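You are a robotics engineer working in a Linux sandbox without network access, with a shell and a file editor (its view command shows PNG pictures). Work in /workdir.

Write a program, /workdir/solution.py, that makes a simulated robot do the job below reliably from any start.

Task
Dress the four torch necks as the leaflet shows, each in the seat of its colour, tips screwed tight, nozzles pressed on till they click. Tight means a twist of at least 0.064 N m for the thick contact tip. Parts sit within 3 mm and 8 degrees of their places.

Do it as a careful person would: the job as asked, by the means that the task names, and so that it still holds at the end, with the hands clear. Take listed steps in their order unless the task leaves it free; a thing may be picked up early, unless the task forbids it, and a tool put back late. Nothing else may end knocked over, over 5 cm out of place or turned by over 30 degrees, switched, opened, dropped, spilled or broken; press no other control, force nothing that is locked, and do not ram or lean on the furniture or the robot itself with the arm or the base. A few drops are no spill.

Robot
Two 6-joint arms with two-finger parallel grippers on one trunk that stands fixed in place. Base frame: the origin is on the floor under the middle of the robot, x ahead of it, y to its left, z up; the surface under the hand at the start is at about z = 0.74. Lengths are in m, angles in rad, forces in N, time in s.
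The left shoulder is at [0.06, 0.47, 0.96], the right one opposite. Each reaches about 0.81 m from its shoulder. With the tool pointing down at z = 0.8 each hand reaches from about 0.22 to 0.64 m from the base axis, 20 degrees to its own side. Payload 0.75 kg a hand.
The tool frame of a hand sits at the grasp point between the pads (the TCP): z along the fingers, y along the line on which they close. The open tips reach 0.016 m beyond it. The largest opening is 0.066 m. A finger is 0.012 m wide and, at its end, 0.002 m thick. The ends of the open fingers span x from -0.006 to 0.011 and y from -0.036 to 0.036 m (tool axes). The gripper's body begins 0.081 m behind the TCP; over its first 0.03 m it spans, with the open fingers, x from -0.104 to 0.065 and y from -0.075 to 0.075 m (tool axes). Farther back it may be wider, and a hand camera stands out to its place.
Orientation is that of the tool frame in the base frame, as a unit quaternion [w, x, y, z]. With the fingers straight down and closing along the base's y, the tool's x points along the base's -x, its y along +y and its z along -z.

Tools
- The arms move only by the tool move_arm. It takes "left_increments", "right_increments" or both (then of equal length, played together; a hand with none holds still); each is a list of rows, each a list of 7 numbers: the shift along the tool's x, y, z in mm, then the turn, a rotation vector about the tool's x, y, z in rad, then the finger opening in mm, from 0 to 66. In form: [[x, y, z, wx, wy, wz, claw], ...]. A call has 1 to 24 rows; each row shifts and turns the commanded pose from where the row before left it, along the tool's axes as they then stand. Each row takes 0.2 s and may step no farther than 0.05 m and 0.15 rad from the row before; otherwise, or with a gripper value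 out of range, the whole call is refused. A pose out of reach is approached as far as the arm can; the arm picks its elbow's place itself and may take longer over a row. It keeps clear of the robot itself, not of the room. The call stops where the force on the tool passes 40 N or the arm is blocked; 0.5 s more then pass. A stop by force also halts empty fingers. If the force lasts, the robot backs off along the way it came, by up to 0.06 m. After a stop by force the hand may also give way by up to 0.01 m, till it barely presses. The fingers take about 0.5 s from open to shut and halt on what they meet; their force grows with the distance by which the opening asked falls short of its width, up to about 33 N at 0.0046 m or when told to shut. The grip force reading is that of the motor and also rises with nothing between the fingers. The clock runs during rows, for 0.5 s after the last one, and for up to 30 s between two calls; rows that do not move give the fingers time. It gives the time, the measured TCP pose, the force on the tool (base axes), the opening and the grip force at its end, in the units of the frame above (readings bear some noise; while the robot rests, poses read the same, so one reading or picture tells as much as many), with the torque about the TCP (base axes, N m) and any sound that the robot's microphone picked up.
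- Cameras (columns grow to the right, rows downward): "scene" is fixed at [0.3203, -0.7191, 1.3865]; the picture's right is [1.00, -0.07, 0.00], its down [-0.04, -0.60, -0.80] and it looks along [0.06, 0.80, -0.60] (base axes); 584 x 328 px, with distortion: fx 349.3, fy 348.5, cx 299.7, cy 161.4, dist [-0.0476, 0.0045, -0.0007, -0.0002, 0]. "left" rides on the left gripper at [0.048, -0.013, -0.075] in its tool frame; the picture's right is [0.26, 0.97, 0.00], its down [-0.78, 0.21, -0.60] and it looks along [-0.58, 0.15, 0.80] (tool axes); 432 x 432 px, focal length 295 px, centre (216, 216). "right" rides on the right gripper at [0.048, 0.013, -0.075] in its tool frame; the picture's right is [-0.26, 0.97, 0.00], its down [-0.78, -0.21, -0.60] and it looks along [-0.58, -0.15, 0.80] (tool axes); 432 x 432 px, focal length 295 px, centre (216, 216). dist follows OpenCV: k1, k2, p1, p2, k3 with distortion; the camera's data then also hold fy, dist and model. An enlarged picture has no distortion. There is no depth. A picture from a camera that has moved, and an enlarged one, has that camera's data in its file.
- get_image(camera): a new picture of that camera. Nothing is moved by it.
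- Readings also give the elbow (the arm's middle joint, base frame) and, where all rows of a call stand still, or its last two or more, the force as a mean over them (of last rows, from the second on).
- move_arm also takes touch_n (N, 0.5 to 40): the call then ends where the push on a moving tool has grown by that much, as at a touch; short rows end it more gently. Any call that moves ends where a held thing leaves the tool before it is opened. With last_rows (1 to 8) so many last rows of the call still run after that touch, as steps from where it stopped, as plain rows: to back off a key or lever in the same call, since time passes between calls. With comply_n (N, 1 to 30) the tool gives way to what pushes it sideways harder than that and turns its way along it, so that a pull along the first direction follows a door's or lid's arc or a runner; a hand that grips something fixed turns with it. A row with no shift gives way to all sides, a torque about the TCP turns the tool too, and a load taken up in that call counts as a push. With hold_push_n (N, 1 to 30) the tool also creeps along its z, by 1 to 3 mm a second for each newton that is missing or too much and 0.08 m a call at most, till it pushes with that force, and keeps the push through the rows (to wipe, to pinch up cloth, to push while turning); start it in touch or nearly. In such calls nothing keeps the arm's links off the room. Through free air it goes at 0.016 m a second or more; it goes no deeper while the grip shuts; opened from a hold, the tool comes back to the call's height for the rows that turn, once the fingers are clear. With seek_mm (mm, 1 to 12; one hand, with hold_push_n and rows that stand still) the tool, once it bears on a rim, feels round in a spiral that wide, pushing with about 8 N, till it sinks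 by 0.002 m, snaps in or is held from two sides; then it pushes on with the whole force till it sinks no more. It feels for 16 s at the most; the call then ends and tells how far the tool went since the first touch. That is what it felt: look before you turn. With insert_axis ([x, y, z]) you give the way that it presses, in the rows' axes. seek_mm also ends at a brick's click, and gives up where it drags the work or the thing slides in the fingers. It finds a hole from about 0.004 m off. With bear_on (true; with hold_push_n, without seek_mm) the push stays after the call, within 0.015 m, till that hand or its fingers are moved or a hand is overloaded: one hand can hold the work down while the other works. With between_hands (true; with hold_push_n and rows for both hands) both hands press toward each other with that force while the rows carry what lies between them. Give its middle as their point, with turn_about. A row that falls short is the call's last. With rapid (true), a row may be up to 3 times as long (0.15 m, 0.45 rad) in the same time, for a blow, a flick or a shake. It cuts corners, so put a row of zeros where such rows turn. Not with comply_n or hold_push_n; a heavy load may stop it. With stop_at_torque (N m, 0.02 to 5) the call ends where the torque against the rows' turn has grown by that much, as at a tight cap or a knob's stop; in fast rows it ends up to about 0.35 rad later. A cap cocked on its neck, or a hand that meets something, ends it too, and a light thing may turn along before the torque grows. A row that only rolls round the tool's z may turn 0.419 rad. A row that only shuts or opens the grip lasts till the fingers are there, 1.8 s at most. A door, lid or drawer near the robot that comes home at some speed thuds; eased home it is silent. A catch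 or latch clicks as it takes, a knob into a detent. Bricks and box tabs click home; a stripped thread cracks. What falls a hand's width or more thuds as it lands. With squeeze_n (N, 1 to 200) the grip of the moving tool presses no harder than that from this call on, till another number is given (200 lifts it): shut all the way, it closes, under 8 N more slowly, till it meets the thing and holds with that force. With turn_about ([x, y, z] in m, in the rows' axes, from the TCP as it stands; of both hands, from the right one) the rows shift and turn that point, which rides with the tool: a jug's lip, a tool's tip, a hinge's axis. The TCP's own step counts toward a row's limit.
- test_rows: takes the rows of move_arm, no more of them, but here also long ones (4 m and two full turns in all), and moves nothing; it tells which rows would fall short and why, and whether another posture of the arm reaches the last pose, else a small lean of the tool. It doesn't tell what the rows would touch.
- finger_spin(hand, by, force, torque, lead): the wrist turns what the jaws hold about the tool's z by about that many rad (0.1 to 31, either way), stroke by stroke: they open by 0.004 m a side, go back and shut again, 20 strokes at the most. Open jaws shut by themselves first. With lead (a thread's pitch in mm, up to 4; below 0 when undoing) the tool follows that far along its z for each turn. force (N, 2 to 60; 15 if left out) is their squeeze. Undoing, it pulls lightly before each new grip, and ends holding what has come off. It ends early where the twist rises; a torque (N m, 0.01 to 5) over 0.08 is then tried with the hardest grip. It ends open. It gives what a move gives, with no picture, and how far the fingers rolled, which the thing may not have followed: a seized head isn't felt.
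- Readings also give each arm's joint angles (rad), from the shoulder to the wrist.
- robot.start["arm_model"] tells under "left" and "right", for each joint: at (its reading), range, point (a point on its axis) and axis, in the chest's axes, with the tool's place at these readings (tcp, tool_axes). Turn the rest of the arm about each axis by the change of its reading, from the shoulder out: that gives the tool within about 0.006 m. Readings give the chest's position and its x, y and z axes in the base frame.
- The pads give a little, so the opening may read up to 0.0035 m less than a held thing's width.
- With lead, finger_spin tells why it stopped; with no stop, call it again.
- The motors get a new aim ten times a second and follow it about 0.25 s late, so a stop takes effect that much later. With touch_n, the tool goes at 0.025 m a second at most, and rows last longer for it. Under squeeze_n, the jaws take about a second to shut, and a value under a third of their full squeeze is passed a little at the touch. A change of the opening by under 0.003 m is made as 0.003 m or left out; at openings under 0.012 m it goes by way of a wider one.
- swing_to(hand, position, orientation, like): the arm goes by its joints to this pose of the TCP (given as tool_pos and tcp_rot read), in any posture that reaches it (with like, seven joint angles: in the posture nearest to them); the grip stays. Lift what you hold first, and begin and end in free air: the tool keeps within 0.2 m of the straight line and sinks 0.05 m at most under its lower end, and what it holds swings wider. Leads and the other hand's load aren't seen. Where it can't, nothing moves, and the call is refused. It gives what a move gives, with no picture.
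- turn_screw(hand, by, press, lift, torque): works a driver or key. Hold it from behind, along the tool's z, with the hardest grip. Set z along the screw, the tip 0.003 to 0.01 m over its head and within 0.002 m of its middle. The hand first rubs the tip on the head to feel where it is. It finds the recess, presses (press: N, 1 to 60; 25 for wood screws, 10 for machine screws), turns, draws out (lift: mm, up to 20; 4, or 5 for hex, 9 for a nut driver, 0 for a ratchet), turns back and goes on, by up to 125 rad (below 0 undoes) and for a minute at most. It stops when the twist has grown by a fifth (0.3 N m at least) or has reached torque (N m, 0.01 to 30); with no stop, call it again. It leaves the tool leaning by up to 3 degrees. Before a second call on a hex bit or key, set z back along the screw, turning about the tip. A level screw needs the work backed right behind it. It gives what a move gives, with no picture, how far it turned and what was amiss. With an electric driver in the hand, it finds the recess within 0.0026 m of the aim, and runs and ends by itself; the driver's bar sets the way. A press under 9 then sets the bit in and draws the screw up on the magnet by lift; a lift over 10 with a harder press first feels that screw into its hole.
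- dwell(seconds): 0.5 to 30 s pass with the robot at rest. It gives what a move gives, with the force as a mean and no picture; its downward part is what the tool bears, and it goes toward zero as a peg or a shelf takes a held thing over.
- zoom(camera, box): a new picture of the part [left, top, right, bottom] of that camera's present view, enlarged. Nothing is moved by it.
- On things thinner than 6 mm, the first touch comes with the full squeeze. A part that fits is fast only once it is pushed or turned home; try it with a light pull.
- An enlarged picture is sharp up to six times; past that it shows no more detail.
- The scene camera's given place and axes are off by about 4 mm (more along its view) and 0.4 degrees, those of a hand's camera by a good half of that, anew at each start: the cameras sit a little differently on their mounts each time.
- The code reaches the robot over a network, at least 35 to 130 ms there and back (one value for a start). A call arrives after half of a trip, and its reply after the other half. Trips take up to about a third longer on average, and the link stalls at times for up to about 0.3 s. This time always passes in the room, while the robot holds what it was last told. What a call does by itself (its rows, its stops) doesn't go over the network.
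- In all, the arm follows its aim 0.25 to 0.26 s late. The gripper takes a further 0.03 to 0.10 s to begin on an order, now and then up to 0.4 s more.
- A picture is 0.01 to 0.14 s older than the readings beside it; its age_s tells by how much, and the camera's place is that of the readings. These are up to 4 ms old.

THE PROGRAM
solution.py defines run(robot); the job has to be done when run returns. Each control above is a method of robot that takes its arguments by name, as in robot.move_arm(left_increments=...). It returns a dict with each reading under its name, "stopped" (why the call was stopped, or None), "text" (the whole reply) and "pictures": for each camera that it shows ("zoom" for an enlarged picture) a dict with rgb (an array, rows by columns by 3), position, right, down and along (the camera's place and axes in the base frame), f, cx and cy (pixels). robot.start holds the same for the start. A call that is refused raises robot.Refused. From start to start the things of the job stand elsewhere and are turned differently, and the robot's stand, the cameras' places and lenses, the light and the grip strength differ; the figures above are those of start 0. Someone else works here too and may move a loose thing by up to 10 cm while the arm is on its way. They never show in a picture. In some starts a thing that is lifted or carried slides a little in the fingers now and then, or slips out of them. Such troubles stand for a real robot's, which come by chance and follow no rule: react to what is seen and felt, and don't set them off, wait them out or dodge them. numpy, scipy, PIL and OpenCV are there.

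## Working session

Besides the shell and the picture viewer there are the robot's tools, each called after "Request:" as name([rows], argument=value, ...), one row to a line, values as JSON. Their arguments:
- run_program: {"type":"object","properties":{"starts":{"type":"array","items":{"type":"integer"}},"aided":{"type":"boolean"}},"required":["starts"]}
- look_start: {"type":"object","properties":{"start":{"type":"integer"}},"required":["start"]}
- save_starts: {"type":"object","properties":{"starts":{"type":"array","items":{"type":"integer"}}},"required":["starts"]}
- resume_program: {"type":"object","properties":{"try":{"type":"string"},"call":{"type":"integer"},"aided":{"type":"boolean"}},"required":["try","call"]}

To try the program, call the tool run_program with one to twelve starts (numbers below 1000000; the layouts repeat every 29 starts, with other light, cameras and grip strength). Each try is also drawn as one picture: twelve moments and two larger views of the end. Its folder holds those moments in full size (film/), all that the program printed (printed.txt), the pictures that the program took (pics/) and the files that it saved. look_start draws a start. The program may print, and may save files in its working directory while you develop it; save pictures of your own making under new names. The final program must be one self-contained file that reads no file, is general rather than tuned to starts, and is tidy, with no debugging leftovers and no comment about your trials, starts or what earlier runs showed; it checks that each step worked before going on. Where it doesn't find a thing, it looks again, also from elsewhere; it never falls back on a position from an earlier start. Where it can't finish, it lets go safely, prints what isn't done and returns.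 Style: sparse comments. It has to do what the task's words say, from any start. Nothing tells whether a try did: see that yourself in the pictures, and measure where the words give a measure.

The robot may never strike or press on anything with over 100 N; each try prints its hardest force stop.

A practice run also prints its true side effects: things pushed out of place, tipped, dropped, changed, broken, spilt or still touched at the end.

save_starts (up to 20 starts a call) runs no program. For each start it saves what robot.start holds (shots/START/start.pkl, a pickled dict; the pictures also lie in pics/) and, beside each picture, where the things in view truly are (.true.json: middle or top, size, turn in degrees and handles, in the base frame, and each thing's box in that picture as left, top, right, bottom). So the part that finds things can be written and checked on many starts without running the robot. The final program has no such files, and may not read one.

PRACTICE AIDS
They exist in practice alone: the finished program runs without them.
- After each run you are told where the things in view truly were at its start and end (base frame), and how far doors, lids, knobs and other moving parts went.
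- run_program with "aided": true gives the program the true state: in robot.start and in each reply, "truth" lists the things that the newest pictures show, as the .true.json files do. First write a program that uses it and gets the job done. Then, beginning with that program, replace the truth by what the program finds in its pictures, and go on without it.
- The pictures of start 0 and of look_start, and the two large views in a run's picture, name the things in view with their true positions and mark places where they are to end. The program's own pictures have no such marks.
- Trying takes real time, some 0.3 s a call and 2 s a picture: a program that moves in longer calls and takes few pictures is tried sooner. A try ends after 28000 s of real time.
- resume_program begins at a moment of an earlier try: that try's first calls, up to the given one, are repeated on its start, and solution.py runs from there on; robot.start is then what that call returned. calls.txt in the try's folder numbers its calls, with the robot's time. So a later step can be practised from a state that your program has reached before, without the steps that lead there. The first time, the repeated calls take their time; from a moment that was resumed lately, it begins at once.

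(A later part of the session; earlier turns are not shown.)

View /workdir/v/a.jpg

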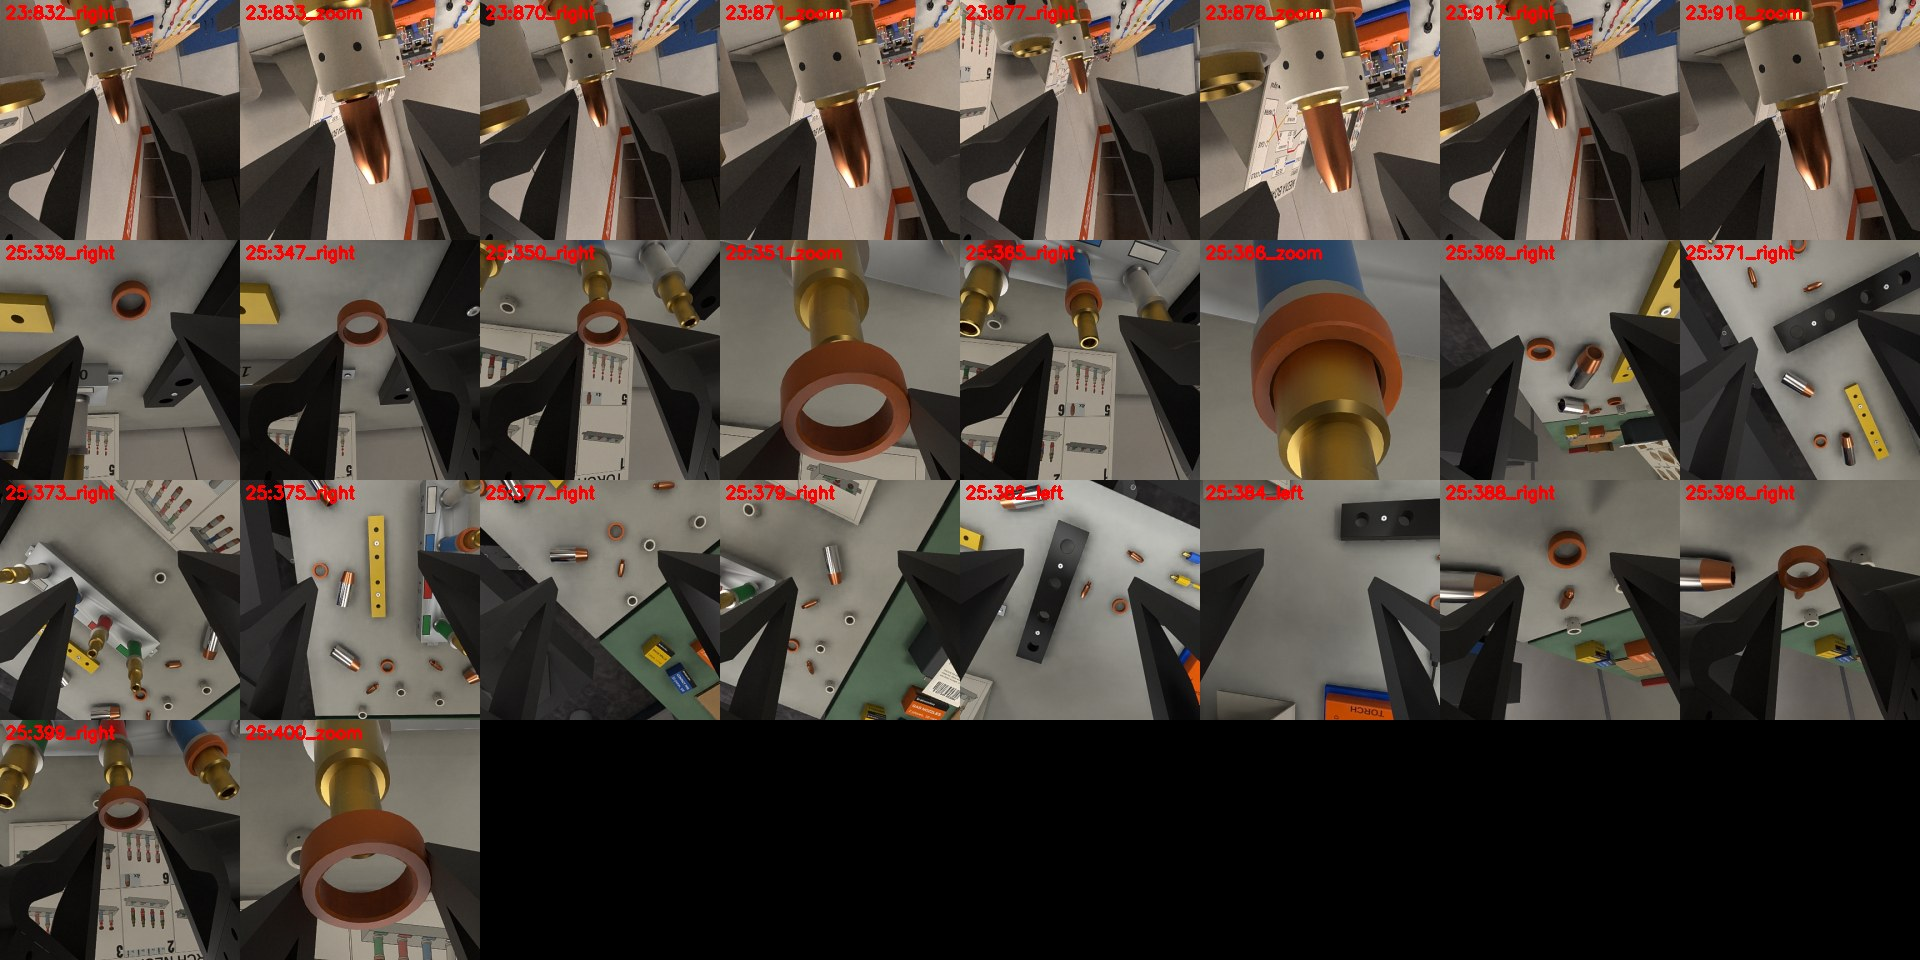

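View /workdir/v/b.jpg

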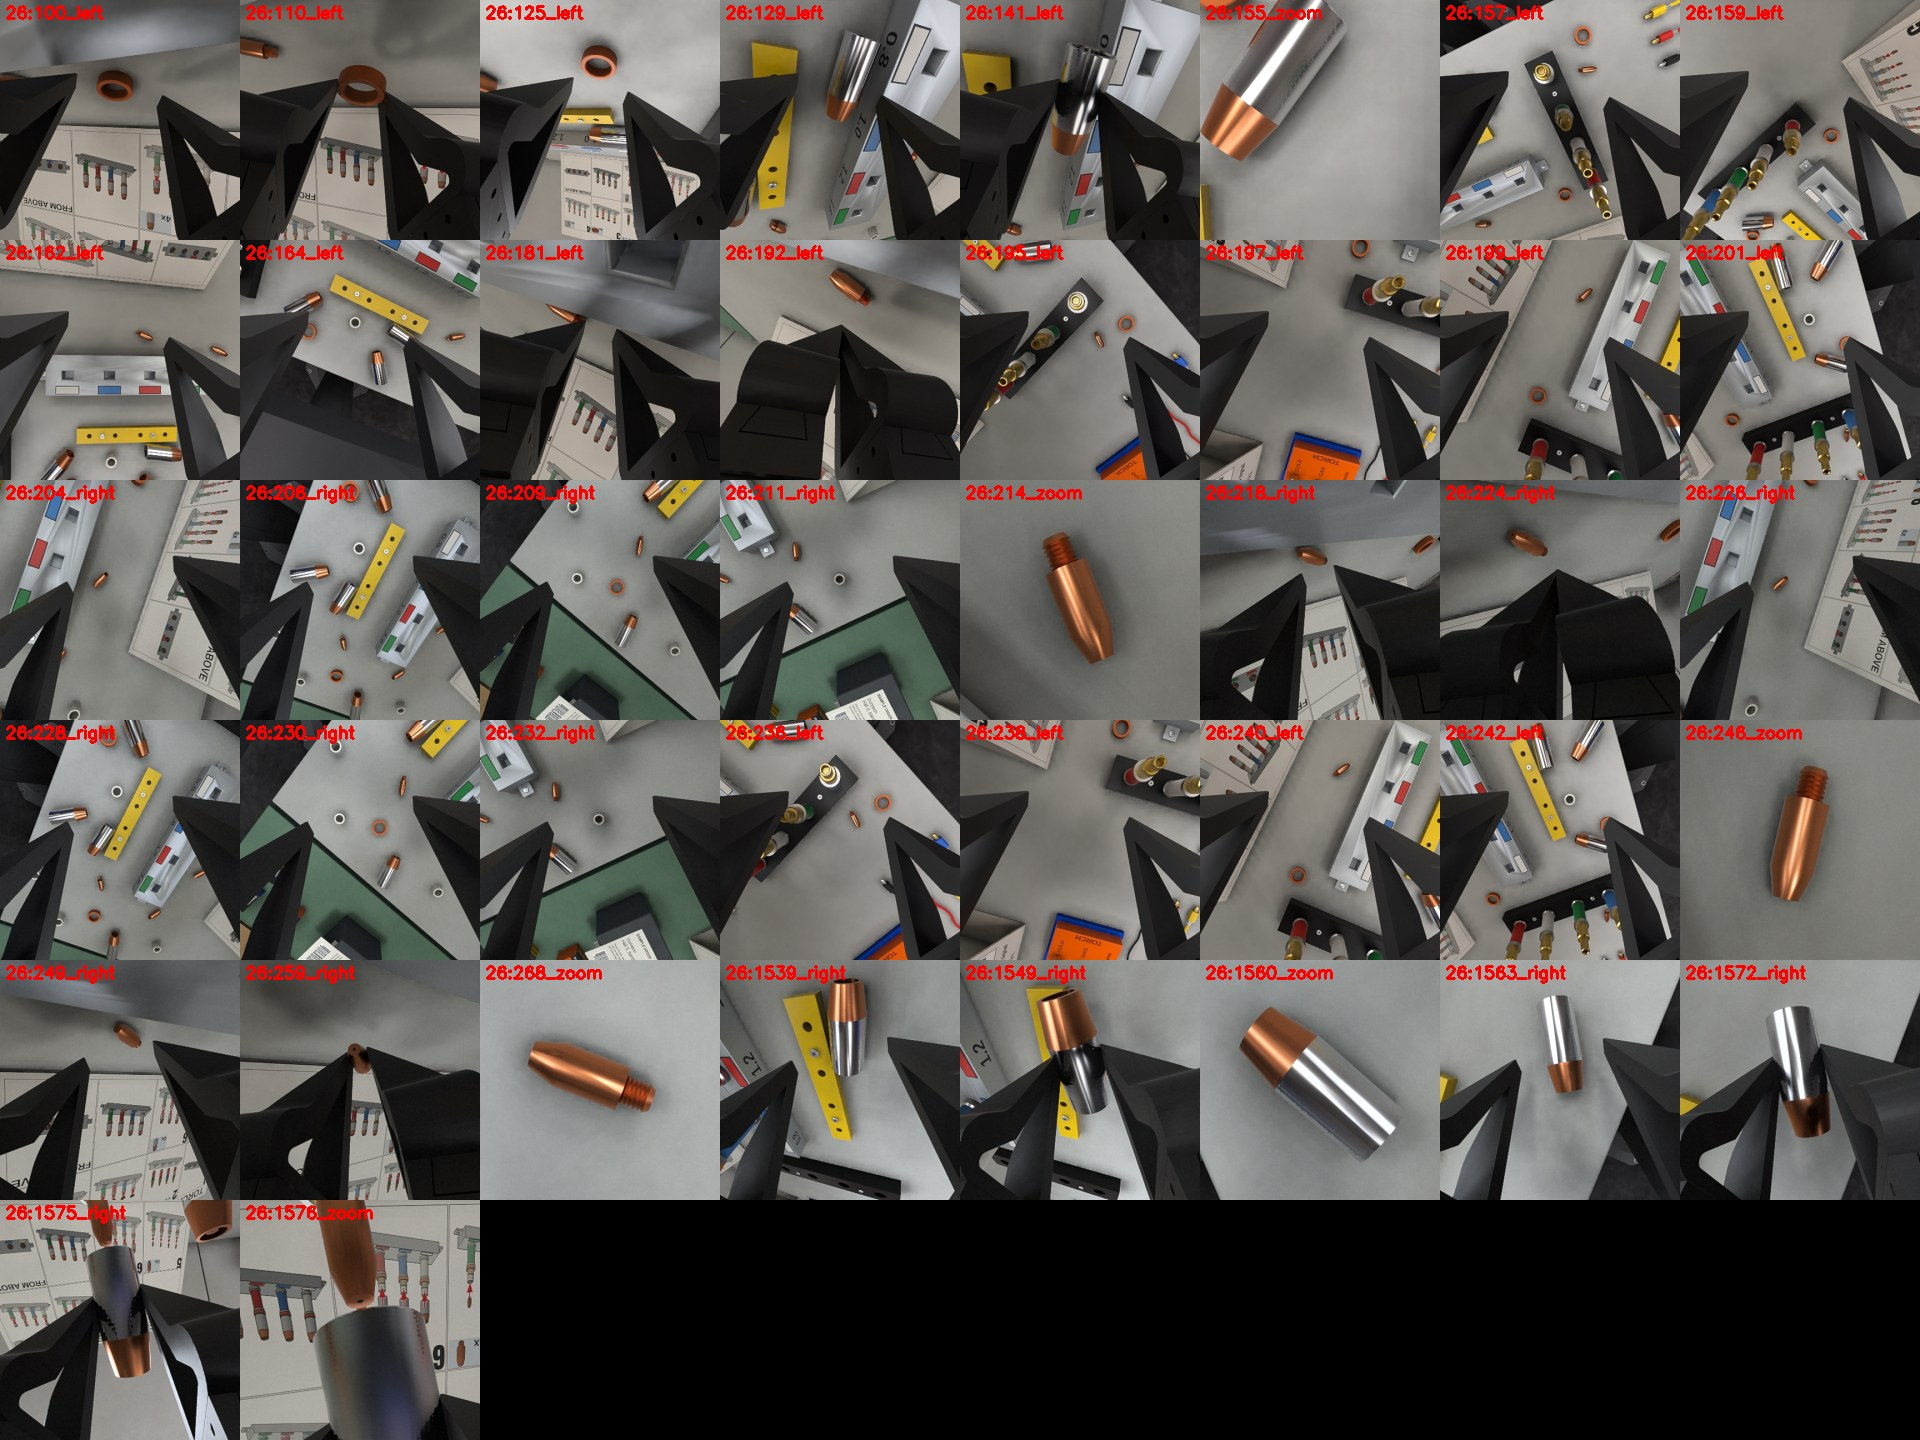

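```bash
cd /workdir && cp solution.py final_057.py && rm -rf src_057 && cp -r src src_057
```

```text
(no output)
```

Request:
run_program(starts=[70,71,72,73,74,75,76,77,87,88,89,96], aided=false)

```text
start 70: the program ran to its end; ended at 3067 s after 1632 calls; force stops 1, the hardest at 40 N; side effects: none; picture: runs/058_start70/film.png
truly, at the start (base frame, m): white torch neck middle [0.5, 0.265, 0.811], turned -70.0 degrees; insulator ring middle [0.331, 0.199, 0.745], turned -124.0 degrees; gas diffuser middle [0.584, -0.16, 0.749], turned -42.0 degrees; blue torch neck middle [0.36, 0.265, 0.811], turned -125.0 degrees; insulator ring middle [0.368, 0.061, 0.745], turned -148.0 degrees; gas diffuser middle [0.594, 0.084, 0.749], turned -30.0 degrees; red torch neck middle [0.57, 0.265, 0.811], turned -30.0 degrees; insulator ring middle [0.423, -0.146, 0.745], turned 71.0 degrees; gas diffuser middle [0.298, -0.02, 0.749], turned -70.0 degrees; green torch neck middle [0.43, 0.265, 0.811], turned -90.0 degrees; insulator ring middle [0.29, -0.142, 0.745], turned 150.0 degrees; gas diffuser middle [0.414, 0.157, 0.749], turned 55.0 degrees; thick contact tip middle [0.426, -0.289, 0.746], turned 147.0 degrees; wide gas nozzle middle [0.501, -0.24, 0.754], turned -55.0 degrees; thick contact tip middle [0.354, -0.177, 0.746], turned -71.0 degrees; wide gas nozzle middle [0.509, -0.196, 0.754], turned 132.0 degrees
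truly, at the end (base frame, m): white torch neck middle [0.525, 0.128, 0.819], turned -91.0 degrees; insulator ring middle [0.525, 0.056, 0.842], turned 65.0 degrees; blue torch neck middle [0.525, 0.056, 0.819], turned -91.0 degrees; insulator ring middle [0.525, 0.128, 0.842], turned -152.0 degrees; red torch neck middle [0.525, -0.016, 0.819], turned -92.0 degrees; insulator ring middle [0.525, -0.088, 0.842], turned 30.0 degrees; green torch neck middle [0.525, -0.088, 0.819], turned 89.0 degrees; insulator ring middle [0.525, -0.016, 0.842], turned -121.0 degrees; thick contact tip middle [0.525, -0.088, 0.895], turned -146.0 degrees; wide gas nozzle middle [0.526, -0.088, 0.881], turned -152.0 degrees; wide gas nozzle middle [0.525, 0.057, 0.881], turned -178.0 degrees; wide gas nozzle middle [0.526, 0.128, 0.881], turned 130.0 degrees; wide gas nozzle middle [0.525, -0.016, 0.881], turned -163.0 degrees; yellow roll box middle [0.335, -0.44, 0.755], turned -82.0 degrees; blue tip box middle [0.33, -0.538, 0.752], turned -96.0 degrees; orange nozzle box middle [0.425, -0.525, 0.755], turned -86.0 degrees
setback: the tip has moved
setback: the tip has moved
setback: the tip has moved
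setback: the hand does not get to the tip
setback: stopped in row 24 (right hand): the force on the tool passed its limit at 40 N (the readings are from after the stop); the commanded pose is now the measured one
All four necks are dressed.

start 71: the program ran to its end; ended at 1934 s after 1009 calls; force stops 0; side effects: none; picture: runs/058_start71/film.png
truly, at the start (base frame, m): white torch neck middle [0.5, 0.265, 0.811], turned -70.0 degrees; insulator ring middle [0.366, 0.383, 0.745], turned 33.0 degrees; gas diffuser middle [0.611, 0.003, 0.749], turned -115.0 degrees; blue torch neck middle [0.36, 0.265, 0.811], turned -125.0 degrees; insulator ring middle [0.41, 0.19, 0.745], turned -10.0 degrees; gas diffuser middle [0.296, 0.074, 0.749], turned -64.0 degrees; red torch neck middle [0.57, 0.265, 0.811], turned -30.0 degrees; insulator ring middle [0.62, 0.082, 0.745], turned -18.0 degrees; gas diffuser middle [0.534, -0.216, 0.749], turned -92.0 degrees; green torch neck middle [0.43, 0.265, 0.811], turned -90.0 degrees; insulator ring middle [0.352, -0.037, 0.745], turned -80.0 degrees; gas diffuser middle [0.605, -0.232, 0.749], turned 86.0 degrees; thick contact tip middle [0.3, -0.01, 0.746], turned -63.0 degrees; wide gas nozzle middle [0.442, -0.134, 0.754], turned 165.0 degrees; thick contact tip middle [0.361, -0.155, 0.746], turned 164.0 degrees; wide gas nozzle middle [0.462, 0.0, 0.754], turned -170.0 degrees
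truly, at the end (base frame, m): white torch neck middle [0.525, 0.128, 0.819], turned -90.0 degrees; insulator ring middle [0.366, 0.383, 0.745], turned 33.0 degrees; gas diffuser middle [0.309, -0.092, 0.749], turned -124.0 degrees; blue torch neck middle [0.36, 0.265, 0.811], turned -125.0 degrees; gas diffuser middle [0.296, 0.074, 0.749], turned -64.0 degrees; red torch neck middle [0.57, 0.265, 0.811], turned -30.0 degrees; green torch neck middle [0.538, -0.105, 0.831], turned 89.0 degrees; thick contact tip middle [0.3, -0.01, 0.746], turned -63.0 degrees; wide gas nozzle middle [0.466, 0.386, 0.754], turned -150.0 degrees; thick contact tip middle [0.319, 0.142, 0.746], turned 17.0 degrees; wide gas nozzle middle [0.428, -0.3, 0.754], turned 71.0 degrees; thick contact tip middle [0.475, 0.099, 0.746], turned 60.0 degrees; wide gas nozzle middle [0.369, -0.236, 0.754], turned -51.0 degrees; yellow roll box middle [0.335, -0.44, 0.755], turned -82.0 degrees; blue hose plug middle [0.295, 0.49, 0.747], turned -180.0 degrees; blue tip box middle [0.33, -0.538, 0.752], turned -96.0 degrees
setback: stopped in row 6 (right hand): the held thing left the tool; the commanded pose is now the measured one
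setback: the diffuser is not where it was seen
setback: the green neck is not where it was seen
setback: a neck is missing
setback: a neck is missing
setback: a neck is missing
setback: a neck is missing
setback: a neck is missing
setback: a neck is missing
setback: a neck is missing
giving up: a neck is missing
Not done: the neck on the blue seat, the neck on the red seat, the neck on the green seat, the ring on the white seat, the ring on the blue seat, the ring on the red seat, the ring on the green seat, the diffuser on the white seat, the diffuser on the blue seat, the diffuser on the red seat, the diffuser on the green seat, the tip on the white seat, the tip on the blue seat, the tip on the red seat, the tip on the green seat, the nozzle on the white seat, the nozzle on the blue seat, the nozzle on the red seat, the nozzle on the green seat

start 72: the program ran to its end; ended at 2868 s after 1547 calls; force stops 0; side effects: none; picture: runs/058_start72/film.png
truly, at the start (base frame, m): white torch neck middle [0.45, 0.315, 0.811], turned -70.0 degrees; insulator ring middle [0.402, 0.216, 0.745], turned -123.0 degrees; gas diffuser middle [0.492, -0.145, 0.749], turned 160.0 degrees; blue torch neck middle [0.31, 0.315, 0.811], turned -125.0 degrees; insulator ring middle [0.432, 0.37, 0.745], turned -149.0 degrees; gas diffuser middle [0.55, 0.027, 0.749], turned -23.0 degrees; red torch neck middle [0.52, 0.315, 0.811], turned -30.0 degrees; insulator ring middle [0.253, -0.06, 0.745], turned 180.0 degrees; gas diffuser middle [0.612, -0.177, 0.749], turned -46.0 degrees; green torch neck middle [0.38, 0.315, 0.811], turned -90.0 degrees; insulator ring middle [0.343, 0.203, 0.745], turned -117.0 degrees; gas diffuser middle [0.552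, 0.159, 0.749], turned 162.0 degrees; thick contact tip middle [0.581, 0.213, 0.746], turned 139.0 degrees; wide gas nozzle middle [0.545, -0.253, 0.754], turned 139.0 degrees; thick contact tip middle [0.528, 0.207, 0.746], turned -132.0 degrees; wide gas nozzle middle [0.287, -0.162, 0.754], turned -129.0 degrees
truly, at the end (base frame, m): white torch neck middle [0.475, 0.178, 0.819], turned -90.0 degrees; insulator ring middle [0.475, 0.034, 0.842], turned 146.0 degrees; blue torch neck middle [0.475, 0.106, 0.819], turned -91.0 degrees; insulator ring middle [0.475, 0.178, 0.842], turned 105.0 degrees; red torch neck middle [0.475, 0.034, 0.819], turned -91.0 degrees; insulator ring middle [0.475, -0.038, 0.842], turned 106.0 degrees; green torch neck middle [0.475, -0.038, 0.819], turned 89.0 degrees; insulator ring middle [0.475, 0.106, 0.842], turned 50.0 degrees; wide gas nozzle middle [0.475, -0.038, 0.881], turned -144.0 degrees; thick contact tip middle [0.475, -0.038, 0.895], turned 149.0 degrees; wide gas nozzle middle [0.475, 0.106, 0.881], turned -163.0 degrees; wide gas nozzle middle [0.476, 0.177, 0.881], turned 159.0 degrees; thick contact tip middle [0.475, 0.106, 0.895], turned 134.0 degrees; wide gas nozzle middle [0.475, 0.035, 0.881], turned -162.0 degrees; blue tip box middle [0.28, -0.488, 0.752], turned -96.0 degrees; yellow roll box middle [0.285, -0.39, 0.755], turned -82.0 degrees
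All four necks are dressed.

start 73: the program ran to its end; ended at 1694 s after 916 calls; force stops 0; side effects: none; picture: runs/058_start73/film.png
truly, at the start (base frame, m): white torch neck middle [0.5, 0.265, 0.811], turned -70.0 degrees; insulator ring middle [0.45, -0.104, 0.745], turned 147.0 degrees; gas diffuser middle [0.296, -0.065, 0.749], turned 113.0 degrees; blue torch neck middle [0.36, 0.265, 0.811], turned -125.0 degrees; insulator ring middle [0.614, 0.127, 0.745], turned 76.0 degrees; gas diffuser middle [0.595, -0.08, 0.749], turned 9.0 degrees; red torch neck middle [0.57, 0.265, 0.811], turned -30.0 degrees; insulator ring middle [0.422, -0.156, 0.745], turned -88.0 degrees; gas diffuser middle [0.61, -0.277, 0.749], turned 108.0 degrees; green torch neck middle [0.43, 0.265, 0.811], turned -90.0 degrees; insulator ring middle [0.558, -0.241, 0.745], turned -135.0 degrees; gas diffuser middle [0.629, -0.135, 0.749], turned -80.0 degrees; thick contact tip middle [0.337, -0.034, 0.746], turned -102.0 degrees; wide gas nozzle middle [0.295, -0.13, 0.754], turned -46.0 degrees; thick contact tip middle [0.363, -0.156, 0.746], turned -128.0 degrees; wide gas nozzle middle [0.319, -0.221, 0.754], turned -1.0 degrees
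truly, at the end (base frame, m): white torch neck middle [0.525, 0.128, 0.819], turned -90.0 degrees; insulator ring middle [0.45, -0.104, 0.745], turned 147.0 degrees; gas diffuser middle [0.296, -0.065, 0.749], turned 113.0 degrees; blue torch neck middle [0.36, 0.265, 0.811], turned -125.0 degrees; insulator ring middle [0.31, 0.129, 0.745], turned 76.0 degrees; gas diffuser middle [0.329, -0.092, 0.749], turned 6.0 degrees; red torch neck middle [0.57, 0.265, 0.811], turned -30.0 degrees; insulator ring middle [0.422, -0.156, 0.745], turned -88.0 degrees; gas diffuser middle [0.61, -0.277, 0.749], turned 108.0 degrees; green torch neck middle [0.53, -0.093, 0.828], turned 90.0 degrees; gas diffuser middle [0.629, -0.135, 0.749], turned -80.0 degrees; thick contact tip middle [0.337, -0.034, 0.746], turned -102.0 degrees; wide gas nozzle middle [0.319, -0.221, 0.754], turned -1.0 degrees; thick contact tip middle [0.42, -0.097, 0.746], turned 168.0 degrees; wide gas nozzle middle [0.366, -0.289, 0.754], turned 76.0 degrees; thick contact tip middle [0.388, 0.168, 0.746], turned 50.0 degrees
setback: the green neck is not where it was seen
setback: a neck is missing
setback: a neck is missing
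setback: a neck is missing
setback: the green neck is not where it was seen
setback: the green neck is not where it was seen
setback: a neck is missing
setback: a neck is missing
giving up: a neck is missing
Not done: the neck on the blue seat, the neck on the red seat, the neck on the green seat, the ring on the white seat, the ring on the blue seat, the ring on the red seat, the ring on the green seat, the diffuser on the white seat, the diffuser on the blue seat, the diffuser on the red seat, the diffuser on the green seat, the tip on the white seat, the tip on the blue seat, the tip on the red seat, the tip on the green seat, the nozzle on the white seat, the nozzle on the blue seat, the nozzle on the red seat, the nozzle on the green seat

start 74: the program ran to its end; ended at 3133 s after 1636 calls; force stops 0; side effects: none; picture: runs/058_start74/film.png
truly, at the start (base frame, m): white torch neck middle [0.45, 0.315, 0.811], turned -70.0 degrees; insulator ring middle [0.374, 0.202, 0.745], turned -112.0 degrees; gas diffuser middle [0.388, -0.22, 0.749], turned 86.0 degrees; blue torch neck middle [0.31, 0.315, 0.811], turned -125.0 degrees; insulator ring middle [0.285, -0.112, 0.745], turned -120.0 degrees; gas diffuser middle [0.31, 0.181, 0.749], turned 6.0 degrees; red torch neck middle [0.52, 0.315, 0.811], turned -30.0 degrees; insulator ring middle [0.549, 0.249, 0.745], turned 159.0 degrees; gas diffuser middle [0.478, -0.199, 0.749], turned -91.0 degrees; green torch neck middle [0.38, 0.315, 0.811], turned -90.0 degrees; insulator ring middle [0.389, 0.257, 0.745], turned 167.0 degrees; gas diffuser middle [0.282, 0.019, 0.749], turned -31.0 degrees; thick contact tip middle [0.295, 0.125, 0.746], turned -123.0 degrees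; wide gas nozzle middle [0.528, -0.005, 0.754], turned 79.0 degrees; thick contact tip middle [0.553, -0.147, 0.746], turned -148.0 degrees; wide gas nozzle middle [0.357, -0.171, 0.754], turned 174.0 degrees
truly, at the end (base frame, m): white torch neck middle [0.475, 0.178, 0.819], turned -90.0 degrees; insulator ring middle [0.475, 0.034, 0.842], turned -36.0 degrees; blue torch neck middle [0.475, 0.106, 0.819], turned -91.0 degrees; insulator ring middle [0.475, -0.038, 0.842], turned -176.0 degrees; red torch neck middle [0.475, 0.034, 0.819], turned -91.0 degrees; insulator ring middle [0.475, 0.106, 0.842], turned 156.0 degrees; green torch neck middle [0.475, -0.038, 0.819], turned 89.0 degrees; wide gas nozzle middle [0.475, 0.106, 0.88], turned -167.0 degrees; thick contact tip middle [0.475, 0.034, 0.895], turned -89.0 degrees; wide gas nozzle middle [0.475, 0.034, 0.88], turned -154.0 degrees; thick contact tip middle [0.475, -0.038, 0.895], turned 167.0 degrees; wide gas nozzle middle [0.475, -0.038, 0.88], turned -135.0 degrees; wide gas nozzle middle [0.475, 0.178, 0.881], turned 179.0 degrees; blue tip box middle [0.28, -0.488, 0.752], turned -96.0 degrees; yellow roll box middle [0.285, -0.39, 0.755], turned -82.0 degrees; orange nozzle box middle [0.375, -0.475, 0.755], turned -86.0 degrees
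setback: the nozzle has moved
setback: the nozzle does not turn square between the fingers
All four necks are dressed.

start 75: the program ran to its end; ended at 2879 s after 1534 calls; force stops 0; side effects: none; picture: runs/058_start75/film.png
truly, at the start (base frame, m): white torch neck middle [0.45, 0.115, 0.811], turned -70.0 degrees; insulator ring middle [0.308, -0.003, 0.745], turned 18.0 degrees; gas diffuser middle [0.37, -0.325, 0.749], turned -101.0 degrees; blue torch neck middle [0.31, 0.115, 0.811], turned -125.0 degrees; insulator ring middle [0.573, -0.154, 0.745], turned -27.0 degrees; gas diffuser middle [0.289, -0.263, 0.749], turned -158.0 degrees; red torch neck middle [0.52, 0.115, 0.811], turned -30.0 degrees; insulator ring middle [0.557, -0.047, 0.745], turned -104.0 degrees; gas diffuser middle [0.404, -0.124, 0.749], turned 54.0 degrees; green torch neck middle [0.38, 0.115, 0.811], turned -90.0 degrees; insulator ring middle [0.573, -0.219, 0.745], turned 77.0 degrees; gas diffuser middle [0.676, -0.467, 0.749], turned 74.0 degrees; thick contact tip middle [0.47, 0.213, 0.746], turned -179.0 degrees; wide gas nozzle middle [0.412, -0.2, 0.754], turned -116.0 degrees; thick contact tip middle [0.557, -0.102, 0.746], turned 90.0 degrees; wide gas nozzle middle [0.296, -0.172, 0.754], turned -1.0 degrees
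truly, at the end (base frame, m): insulator ring middle [0.475, -0.238, 0.842], turned -35.0 degrees; blue torch neck middle [0.475, -0.094, 0.819], turned -91.0 degrees; red torch neck middle [0.475, -0.166, 0.819], turned -91.0 degrees; insulator ring middle [0.475, -0.165, 0.842], turned 180.0 degrees; green torch neck middle [0.475, -0.238, 0.819], turned -92.0 degrees; wide gas nozzle middle [0.475, -0.022, 0.881], turned -149.0 degrees; thick contact tip middle [0.475, -0.238, 0.895], turned -163.0 degrees; wide gas nozzle middle [0.475, -0.238, 0.88], turned -155.0 degrees; wide gas nozzle middle [0.476, -0.165, 0.881], turned -144.0 degrees; yellow roll box middle [0.285, -0.59, 0.755], turned -82.0 degrees; shipping label middle [0.5, -0.635, 0.815], turned -90.0 degrees; blue tip box middle [0.28, -0.688, 0.752], turned -96.0 degrees; orange nozzle box middle [0.375, -0.675, 0.755], turned -86.0 degrees; label feeder middle [0.526, -0.635, 0.777], turned -90.0 degrees
setback: stopped in row 6 (right hand): the held thing left the tool; the commanded pose is now the measured one
setback: the nozzle is not where it was seen
All four necks are dressed.

start 76: the program ran to its end; ended at 2553 s after 1419 calls; force stops 0; side effects: none; picture: runs/058_start76/film.png
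truly, at the start (base frame, m): white torch neck middle [0.5, 0.065, 0.811], turned -70.0 degrees; insulator ring middle [0.471, -0.001, 0.745], turned 145.0 degrees; gas diffuser middle [0.594, -0.369, 0.749], turned -2.0 degrees; blue torch neck middle [0.36, 0.065, 0.811], turned -125.0 degrees; insulator ring middle [0.468, -0.057, 0.745], turned -56.0 degrees; gas diffuser middle [0.422, -0.355, 0.749], turned -64.0 degrees; red torch neck middle [0.57, 0.065, 0.811], turned -30.0 degrees; insulator ring middle [0.35, -0.155, 0.745], turned -84.0 degrees; gas diffuser middle [0.603, -0.197, 0.749], turned -86.0 degrees; green torch neck middle [0.43, 0.065, 0.811], turned -90.0 degrees; insulator ring middle [0.314, -0.245, 0.745], turned 12.0 degrees; gas diffuser middle [0.637, -0.341, 0.749], turned 114.0 degrees; thick contact tip middle [0.447, -0.18, 0.746], turned -60.0 degrees; wide gas nozzle middle [0.302, -0.388, 0.754], turned -11.0 degrees; thick contact tip middle [0.485, -0.366, 0.746], turned -67.0 degrees; wide gas nozzle middle [0.402, -0.412, 0.754], turned 180.0 degrees
truly, at the end (base frame, m): white torch neck middle [0.525, -0.072, 0.819], turned -90.0 degrees; gas diffuser middle [0.525, -0.144, 0.873], turned 1.0 degrees; blue torch neck middle [0.525, -0.144, 0.819], turned -90.0 degrees; insulator ring middle [0.525, -0.072, 0.842], turned -65.0 degrees; red torch neck middle [0.525, -0.216, 0.819], turned -91.0 degrees; green torch neck middle [0.525, -0.288, 0.819], turned -90.0 degrees; insulator ring middle [0.525, -0.288, 0.842], turned -155.0 degrees; gas diffuser middle [0.525, -0.072, 0.873], turned -150.0 degrees; thick contact tip middle [0.525, -0.288, 0.895], turned -43.0 degrees; wide gas nozzle middle [0.524, -0.144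, 0.881], turned -175.0 degrees; thick contact tip middle [0.525, -0.072, 0.895], turned -129.0 degrees; wide gas nozzle middle [0.524, -0.288, 0.881], turned -156.0 degrees; thick contact tip middle [0.525, -0.144, 0.895], turned -146.0 degrees; wide gas nozzle middle [0.526, -0.072, 0.881], turned -144.0 degrees; yellow roll box middle [0.335, -0.64, 0.755], turned -82.0 degrees; blue tip box middle [0.33, -0.738, 0.752], turned -96.0 degrees
All four necks are dressed.

start 77: the program ran to its end; ended at 2737 s after 1458 calls; force stops 0; side effects: none; picture: runs/058_start77/film.png
truly, at the start (base frame, m): white torch neck middle [0.45, 0.115, 0.811], turned -70.0 degrees; insulator ring middle [0.277, 0.048, 0.745], turned 72.0 degrees; gas diffuser middle [0.462, -0.38, 0.749], turned -179.0 degrees; blue torch neck middle [0.31, 0.115, 0.811], turned -125.0 degrees; insulator ring middle [0.424, -0.143, 0.745], turned -5.0 degrees; gas diffuser middle [0.35, -0.29, 0.749], turned -54.0 degrees; red torch neck middle [0.52, 0.115, 0.811], turned -30.0 degrees; insulator ring middle [0.541, -0.048, 0.745], turned 1.0 degrees; gas diffuser middle [0.364, -0.342, 0.749], turned 124.0 degrees; green torch neck middle [0.38, 0.115, 0.811], turned -90.0 degrees; insulator ring middle [0.267, -0.013, 0.745], turned 146.0 degrees; gas diffuser middle [0.406, -0.087, 0.749], turned 19.0 degrees; thick contact tip middle [0.568, -0.103, 0.746], turned 29.0 degrees; wide gas nozzle middle [0.618, -0.362, 0.754], turned 33.0 degrees; thick contact tip middle [0.539, -0.148, 0.746], turned -126.0 degrees; wide gas nozzle middle [0.516, -0.4, 0.754], turned 104.0 degrees
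truly, at the end (base frame, m): white torch neck middle [0.475, -0.022, 0.819], turned -91.0 degrees; insulator ring middle [0.475, -0.166, 0.842], turned 28.0 degrees; blue torch neck middle [0.475, -0.094, 0.819], turned -92.0 degrees; insulator ring middle [0.475, -0.094, 0.842], turned -30.0 degrees; gas diffuser middle [0.475, -0.022, 0.873], turned 87.0 degrees; red torch neck middle [0.475, -0.166, 0.819], turned -91.0 degrees; insulator ring middle [0.475, -0.022, 0.842], turned -57.0 degrees; green torch neck middle [0.475, -0.238, 0.819], turned -91.0 degrees; insulator ring middle [0.475, -0.237, 0.842], turned 113.0 degrees; wide gas nozzle middle [0.475, -0.165, 0.881], turned -165.0 degrees; thick contact tip middle [0.475, -0.022, 0.895], turned 130.0 degrees; wide gas nozzle middle [0.475, -0.238, 0.88], turned -147.0 degrees; wide gas nozzle middle [0.475, -0.094, 0.881], turned -159.0 degrees; thick contact tip middle [0.475, -0.238, 0.895], turned -146.0 degrees; wide gas nozzle middle [0.476, -0.022, 0.881], turned -136.0 degrees; yellow roll box middle [0.285, -0.59, 0.755], turned -82.0 degrees
All four necks are dressed.

start 87: the program ran to its end; ended at 2928 s after 1682 calls; force stops 0; side effects: none; picture: runs/058_start87/film.png
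truly, at the start (base frame, m): white torch neck middle [0.5, 0.265, 0.811], turned -70.0 degrees; insulator ring middle [0.629, 0.141, 0.745], turned 88.0 degrees; gas diffuser middle [0.594, -0.113, 0.749], turned -132.0 degrees; blue torch neck middle [0.36, 0.265, 0.811], turned -125.0 degrees; insulator ring middle [0.316, -0.09, 0.745], turned -31.0 degrees; gas diffuser middle [0.351, 0.038, 0.749], turned -39.0 degrees; red torch neck middle [0.57, 0.265, 0.811], turned -30.0 degrees; insulator ring middle [0.355, -0.016, 0.745], turned -119.0 degrees; gas diffuser middle [0.455, 0.087, 0.749], turned -87.0 degrees; green torch neck middle [0.43, 0.265, 0.811], turned -90.0 degrees; insulator ring middle [0.408, 0.147, 0.745], turned -70.0 degrees; gas diffuser middle [0.643, -0.193, 0.749], turned 53.0 degrees; thick contact tip middle [0.647, -0.102, 0.746], turned -142.0 degrees; wide gas nozzle middle [0.537, -0.258, 0.754], turned -117.0 degrees; thick contact tip middle [0.291, -0.023, 0.746], turned -13.0 degrees; wide gas nozzle middle [0.338, -0.29, 0.754], turned 27.0 degrees
truly, at the end (base frame, m): white torch neck middle [0.525, 0.128, 0.819], turned -90.0 degrees; insulator ring middle [0.525, -0.016, 0.842], turned 121.0 degrees; blue torch neck middle [0.525, 0.056, 0.819], turned -90.0 degrees; insulator ring middle [0.525, 0.056, 0.842], turned 18.0 degrees; red torch neck middle [0.525, -0.016, 0.819], turned -92.0 degrees; insulator ring middle [0.525, -0.088, 0.842], turned -121.0 degrees; green torch neck middle [0.525, -0.088, 0.819], turned 89.0 degrees; insulator ring middle [0.525, 0.128, 0.842], turned -37.0 degrees; wide gas nozzle middle [0.525, -0.088, 0.881], turned -135.0 degrees; thick contact tip middle [0.525, 0.128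, 0.895], turned 121.0 degrees; wide gas nozzle middle [0.525, -0.016, 0.881], turned -159.0 degrees; wide gas nozzle middle [0.526, 0.057, 0.881], turned -47.0 degrees; thick contact tip middle [0.525, -0.088, 0.895], turned -155.0 degrees; wide gas nozzle middle [0.525, 0.128, 0.88], turned -45.0 degrees; yellow roll box middle [0.335, -0.44, 0.755], turned -82.0 degrees; blue hose plug middle [0.295, 0.49, 0.747], turned -180.0 degrees
setback: stopped in row 9 (left hand): the held thing left the tool; the commanded pose is now the measured one
setback: stopped in row 5 (right hand): the held thing left the tool; the commanded pose is now the measured one
All four necks are dressed.

start 88: the program ran to its end; ended at 3069 s after 1653 calls; force stops 0; side effects: none; picture: runs/058_start88/film.png
truly, at the start (base frame, m): white torch neck middle [0.5, 0.215, 0.811], turned -70.0 degrees; insulator ring middle [0.597, 0.022, 0.745], turned -170.0 degrees; gas diffuser middle [0.44, -0.28, 0.749], turned -56.0 degrees; blue torch neck middle [0.36, 0.215, 0.811], turned -125.0 degrees; insulator ring middle [0.618, -0.08, 0.745], turned 0.0 degrees; gas diffuser middle [0.697, -0.266, 0.749], turned 133.0 degrees; red torch neck middle [0.57, 0.215, 0.811], turned -30.0 degrees; insulator ring middle [0.454, 0.078, 0.745], turned 2.0 degrees; gas diffuser middle [0.386, -0.167, 0.749], turned -89.0 degrees; green torch neck middle [0.43, 0.215, 0.811], turned -90.0 degrees; insulator ring middle [0.352, -0.272, 0.745], turned 18.0 degrees; thick contact tip middle [0.344, 0.281, 0.746], turned 11.0 degrees; wide gas nozzle middle [0.587, -0.143, 0.754], turned 109.0 degrees; thick contact tip middle [0.607, 0.157, 0.746], turned 24.0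 degrees; wide gas nozzle middle [0.343, 0.094, 0.754], turned 117.0 degrees; thick contact tip middle [0.412, 0.285, 0.746], turned -163.0 degrees
truly, at the end (base frame, m): white torch neck middle [0.525, 0.078, 0.819], turned -91.0 degrees; insulator ring middle [0.525, -0.066, 0.842], turned 142.0 degrees; blue torch neck middle [0.525, 0.006, 0.819], turned -90.0 degrees; insulator ring middle [0.525, -0.138, 0.842], turned 15.0 degrees; red torch neck middle [0.525, -0.066, 0.819], turned 90.0 degrees; insulator ring middle [0.525, 0.078, 0.842], turned -33.0 degrees; green torch neck middle [0.525, -0.138, 0.819], turned -91.0 degrees; insulator ring middle [0.525, 0.006, 0.842], turned 29.0 degrees; wide gas nozzle middle [0.525, 0.006, 0.88], turned -167.0 degrees; thick contact tip middle [0.525, -0.138, 0.895], turned -135.0 degrees; wide gas nozzle middle [0.525, 0.078, 0.88], turned 150.0 degrees; thick contact tip middle [0.525, 0.078, 0.895], turned 125.0 degrees; wide gas nozzle middle [0.525, -0.138, 0.88], turned -125.0 degrees; wide gas nozzle middle [0.525, -0.066, 0.881], turned -135.0 degrees; yellow roll box middle [0.335, -0.49, 0.755], turned -82.0 degrees; blue tip box middle [0.33, -0.588, 0.752], turned -96.0 degrees
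All four necks are dressed.

start 89: the program ran to its end; ended at 2663 s after 1400 calls; force stops 0; side effects: none; picture: runs/058_start89/film.png
truly, at the start (base frame, m): white torch neck middle [0.45, 0.265, 0.811], turned -70.0 degrees; insulator ring middle [0.294, 0.054, 0.745], turned 19.0 degrees; gas diffuser middle [0.309, -0.252, 0.749], turned -55.0 degrees; blue torch neck middle [0.31, 0.265, 0.811], turned -125.0 degrees; insulator ring middle [0.415, 0.007, 0.745], turned -100.0 degrees; gas diffuser middle [0.325, -0.311, 0.749], turned 38.0 degrees; red torch neck middle [0.52, 0.265, 0.811], turned -30.0 degrees; insulator ring middle [0.432, 0.202, 0.745], turned -157.0 degrees; gas diffuser middle [0.412, 0.071, 0.749], turned 173.0 degrees; green torch neck middle [0.38, 0.265, 0.811], turned -90.0 degrees; insulator ring middle [0.265, -0.097, 0.745], turned -54.0 degrees; gas diffuser middle [0.266, -0.047, 0.749], turned -13.0 degrees; thick contact tip middle [0.595, 0.282, 0.746], turned -159.0 degrees; wide gas nozzle middle [0.571, -0.047, 0.754], turned -93.0 degrees; thick contact tip middle [0.569, -0.208, 0.746], turned -33.0 degrees; wide gas nozzle middle [0.274, -0.183, 0.754], turned -88.0 degrees
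truly, at the end (base frame, m): white torch neck middle [0.475, 0.128, 0.819], turned -91.0 degrees; insulator ring middle [0.476, -0.088, 0.842], turned -4.0 degrees; blue torch neck middle [0.475, 0.056, 0.819], turned 89.0 degrees; insulator ring middle [0.475, -0.016, 0.842], turned -129.0 degrees; red torch neck middle [0.475, -0.016, 0.819], turned 89.0 degrees; insulator ring middle [0.475, 0.128, 0.842], turned -93.0 degrees; green torch neck middle [0.475, -0.088, 0.819], turned 89.0 degrees; insulator ring middle [0.475, 0.056, 0.842], turned -40.0 degrees; thick contact tip middle [0.475, 0.128, 0.895], turned 134.0 degrees; wide gas nozzle middle [0.475, -0.088, 0.88], turned -90.0 degrees; thick contact tip middle [0.475, -0.088, 0.895], turned -134.0 degrees; wide gas nozzle middle [0.475, 0.056, 0.881], turned 158.0 degrees; wide gas nozzle middle [0.475, 0.128, 0.88], turned 125.0 degrees; wide gas nozzle middle [0.475, -0.016, 0.88], turned -156.0 degrees; yellow roll box middle [0.285, -0.44, 0.755], turned -82.0 degrees; blue tip box middle [0.28, -0.538, 0.752], turned -96.0 degrees
setback: the nozzle is not where it was seen
All four necks are dressed.

start 96: the program ran to its end; ended at 2781 s after 1483 calls; force stops 0; side effects: none; picture: runs/058_start96/film.png
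truly, at the start (base frame, m): white torch neck middle [0.5, 0.065, 0.811], turned -70.0 degrees; insulator ring middle [0.46, -0.047, 0.745], turned -167.0 degrees; gas diffuser middle [0.416, -0.316, 0.749], turned -74.0 degrees; blue torch neck middle [0.36, 0.065, 0.811], turned -125.0 degrees; insulator ring middle [0.316, -0.01, 0.745], turned -49.0 degrees; gas diffuser middle [0.598, -0.299, 0.749], turned -29.0 degrees; red torch neck middle [0.57, 0.065, 0.811], turned -30.0 degrees; insulator ring middle [0.352, -0.266, 0.745], turned -69.0 degrees; gas diffuser middle [0.595, -0.151, 0.749], turned -33.0 degrees; green torch neck middle [0.43, 0.065, 0.811], turned -90.0 degrees; insulator ring middle [0.423, -0.391, 0.745], turned 96.0 degrees; gas diffuser middle [0.551, -0.428, 0.749], turned -10.0 degrees; thick contact tip middle [0.435, 0.156, 0.746], turned -13.0 degrees; wide gas nozzle middle [0.489, -0.483, 0.754], turned -175.0 degrees; thick contact tip middle [0.379, -0.051, 0.746], turned 120.0 degrees; wide gas nozzle middle [0.323, -0.18, 0.754], turned -171.0 degrees
truly, at the end (base frame, m): white torch neck middle [0.525, -0.072, 0.819], turned -90.0 degrees; blue torch neck middle [0.525, -0.144, 0.819], turned -91.0 degrees; insulator ring middle [0.526, -0.071, 0.842], turned -89.0 degrees; gas diffuser middle [0.525, -0.071, 0.873], turned -120.0 degrees; red torch neck middle [0.525, -0.216, 0.819], turned -91.0 degrees; green torch neck middle [0.525, -0.288, 0.819], turned -91.0 degrees; insulator ring middle [0.525, -0.288, 0.842], turned -129.0 degrees; gas diffuser middle [0.525, -0.144, 0.873], turned 55.0 degrees; thick contact tip middle [0.525, -0.072, 0.895], turned 109.0 degrees; thick contact tip middle [0.525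, -0.144, 0.895], turned -156.0 degrees; wide gas nozzle middle [0.525, -0.288, 0.88], turned -160.0 degrees; thick contact tip middle [0.525, -0.288, 0.895], turned -150.0 degrees; yellow roll box middle [0.335, -0.64, 0.755], turned -82.0 degrees; blue hose plug middle [0.295, 0.291, 0.747], turned -180.0 degrees; yellow hose plug middle [0.34, 0.291, 0.747], turned -180.0 degrees; red hose plug middle [0.385, 0.291, 0.747], turned -180.0 degrees
All four necks are dressed.
```

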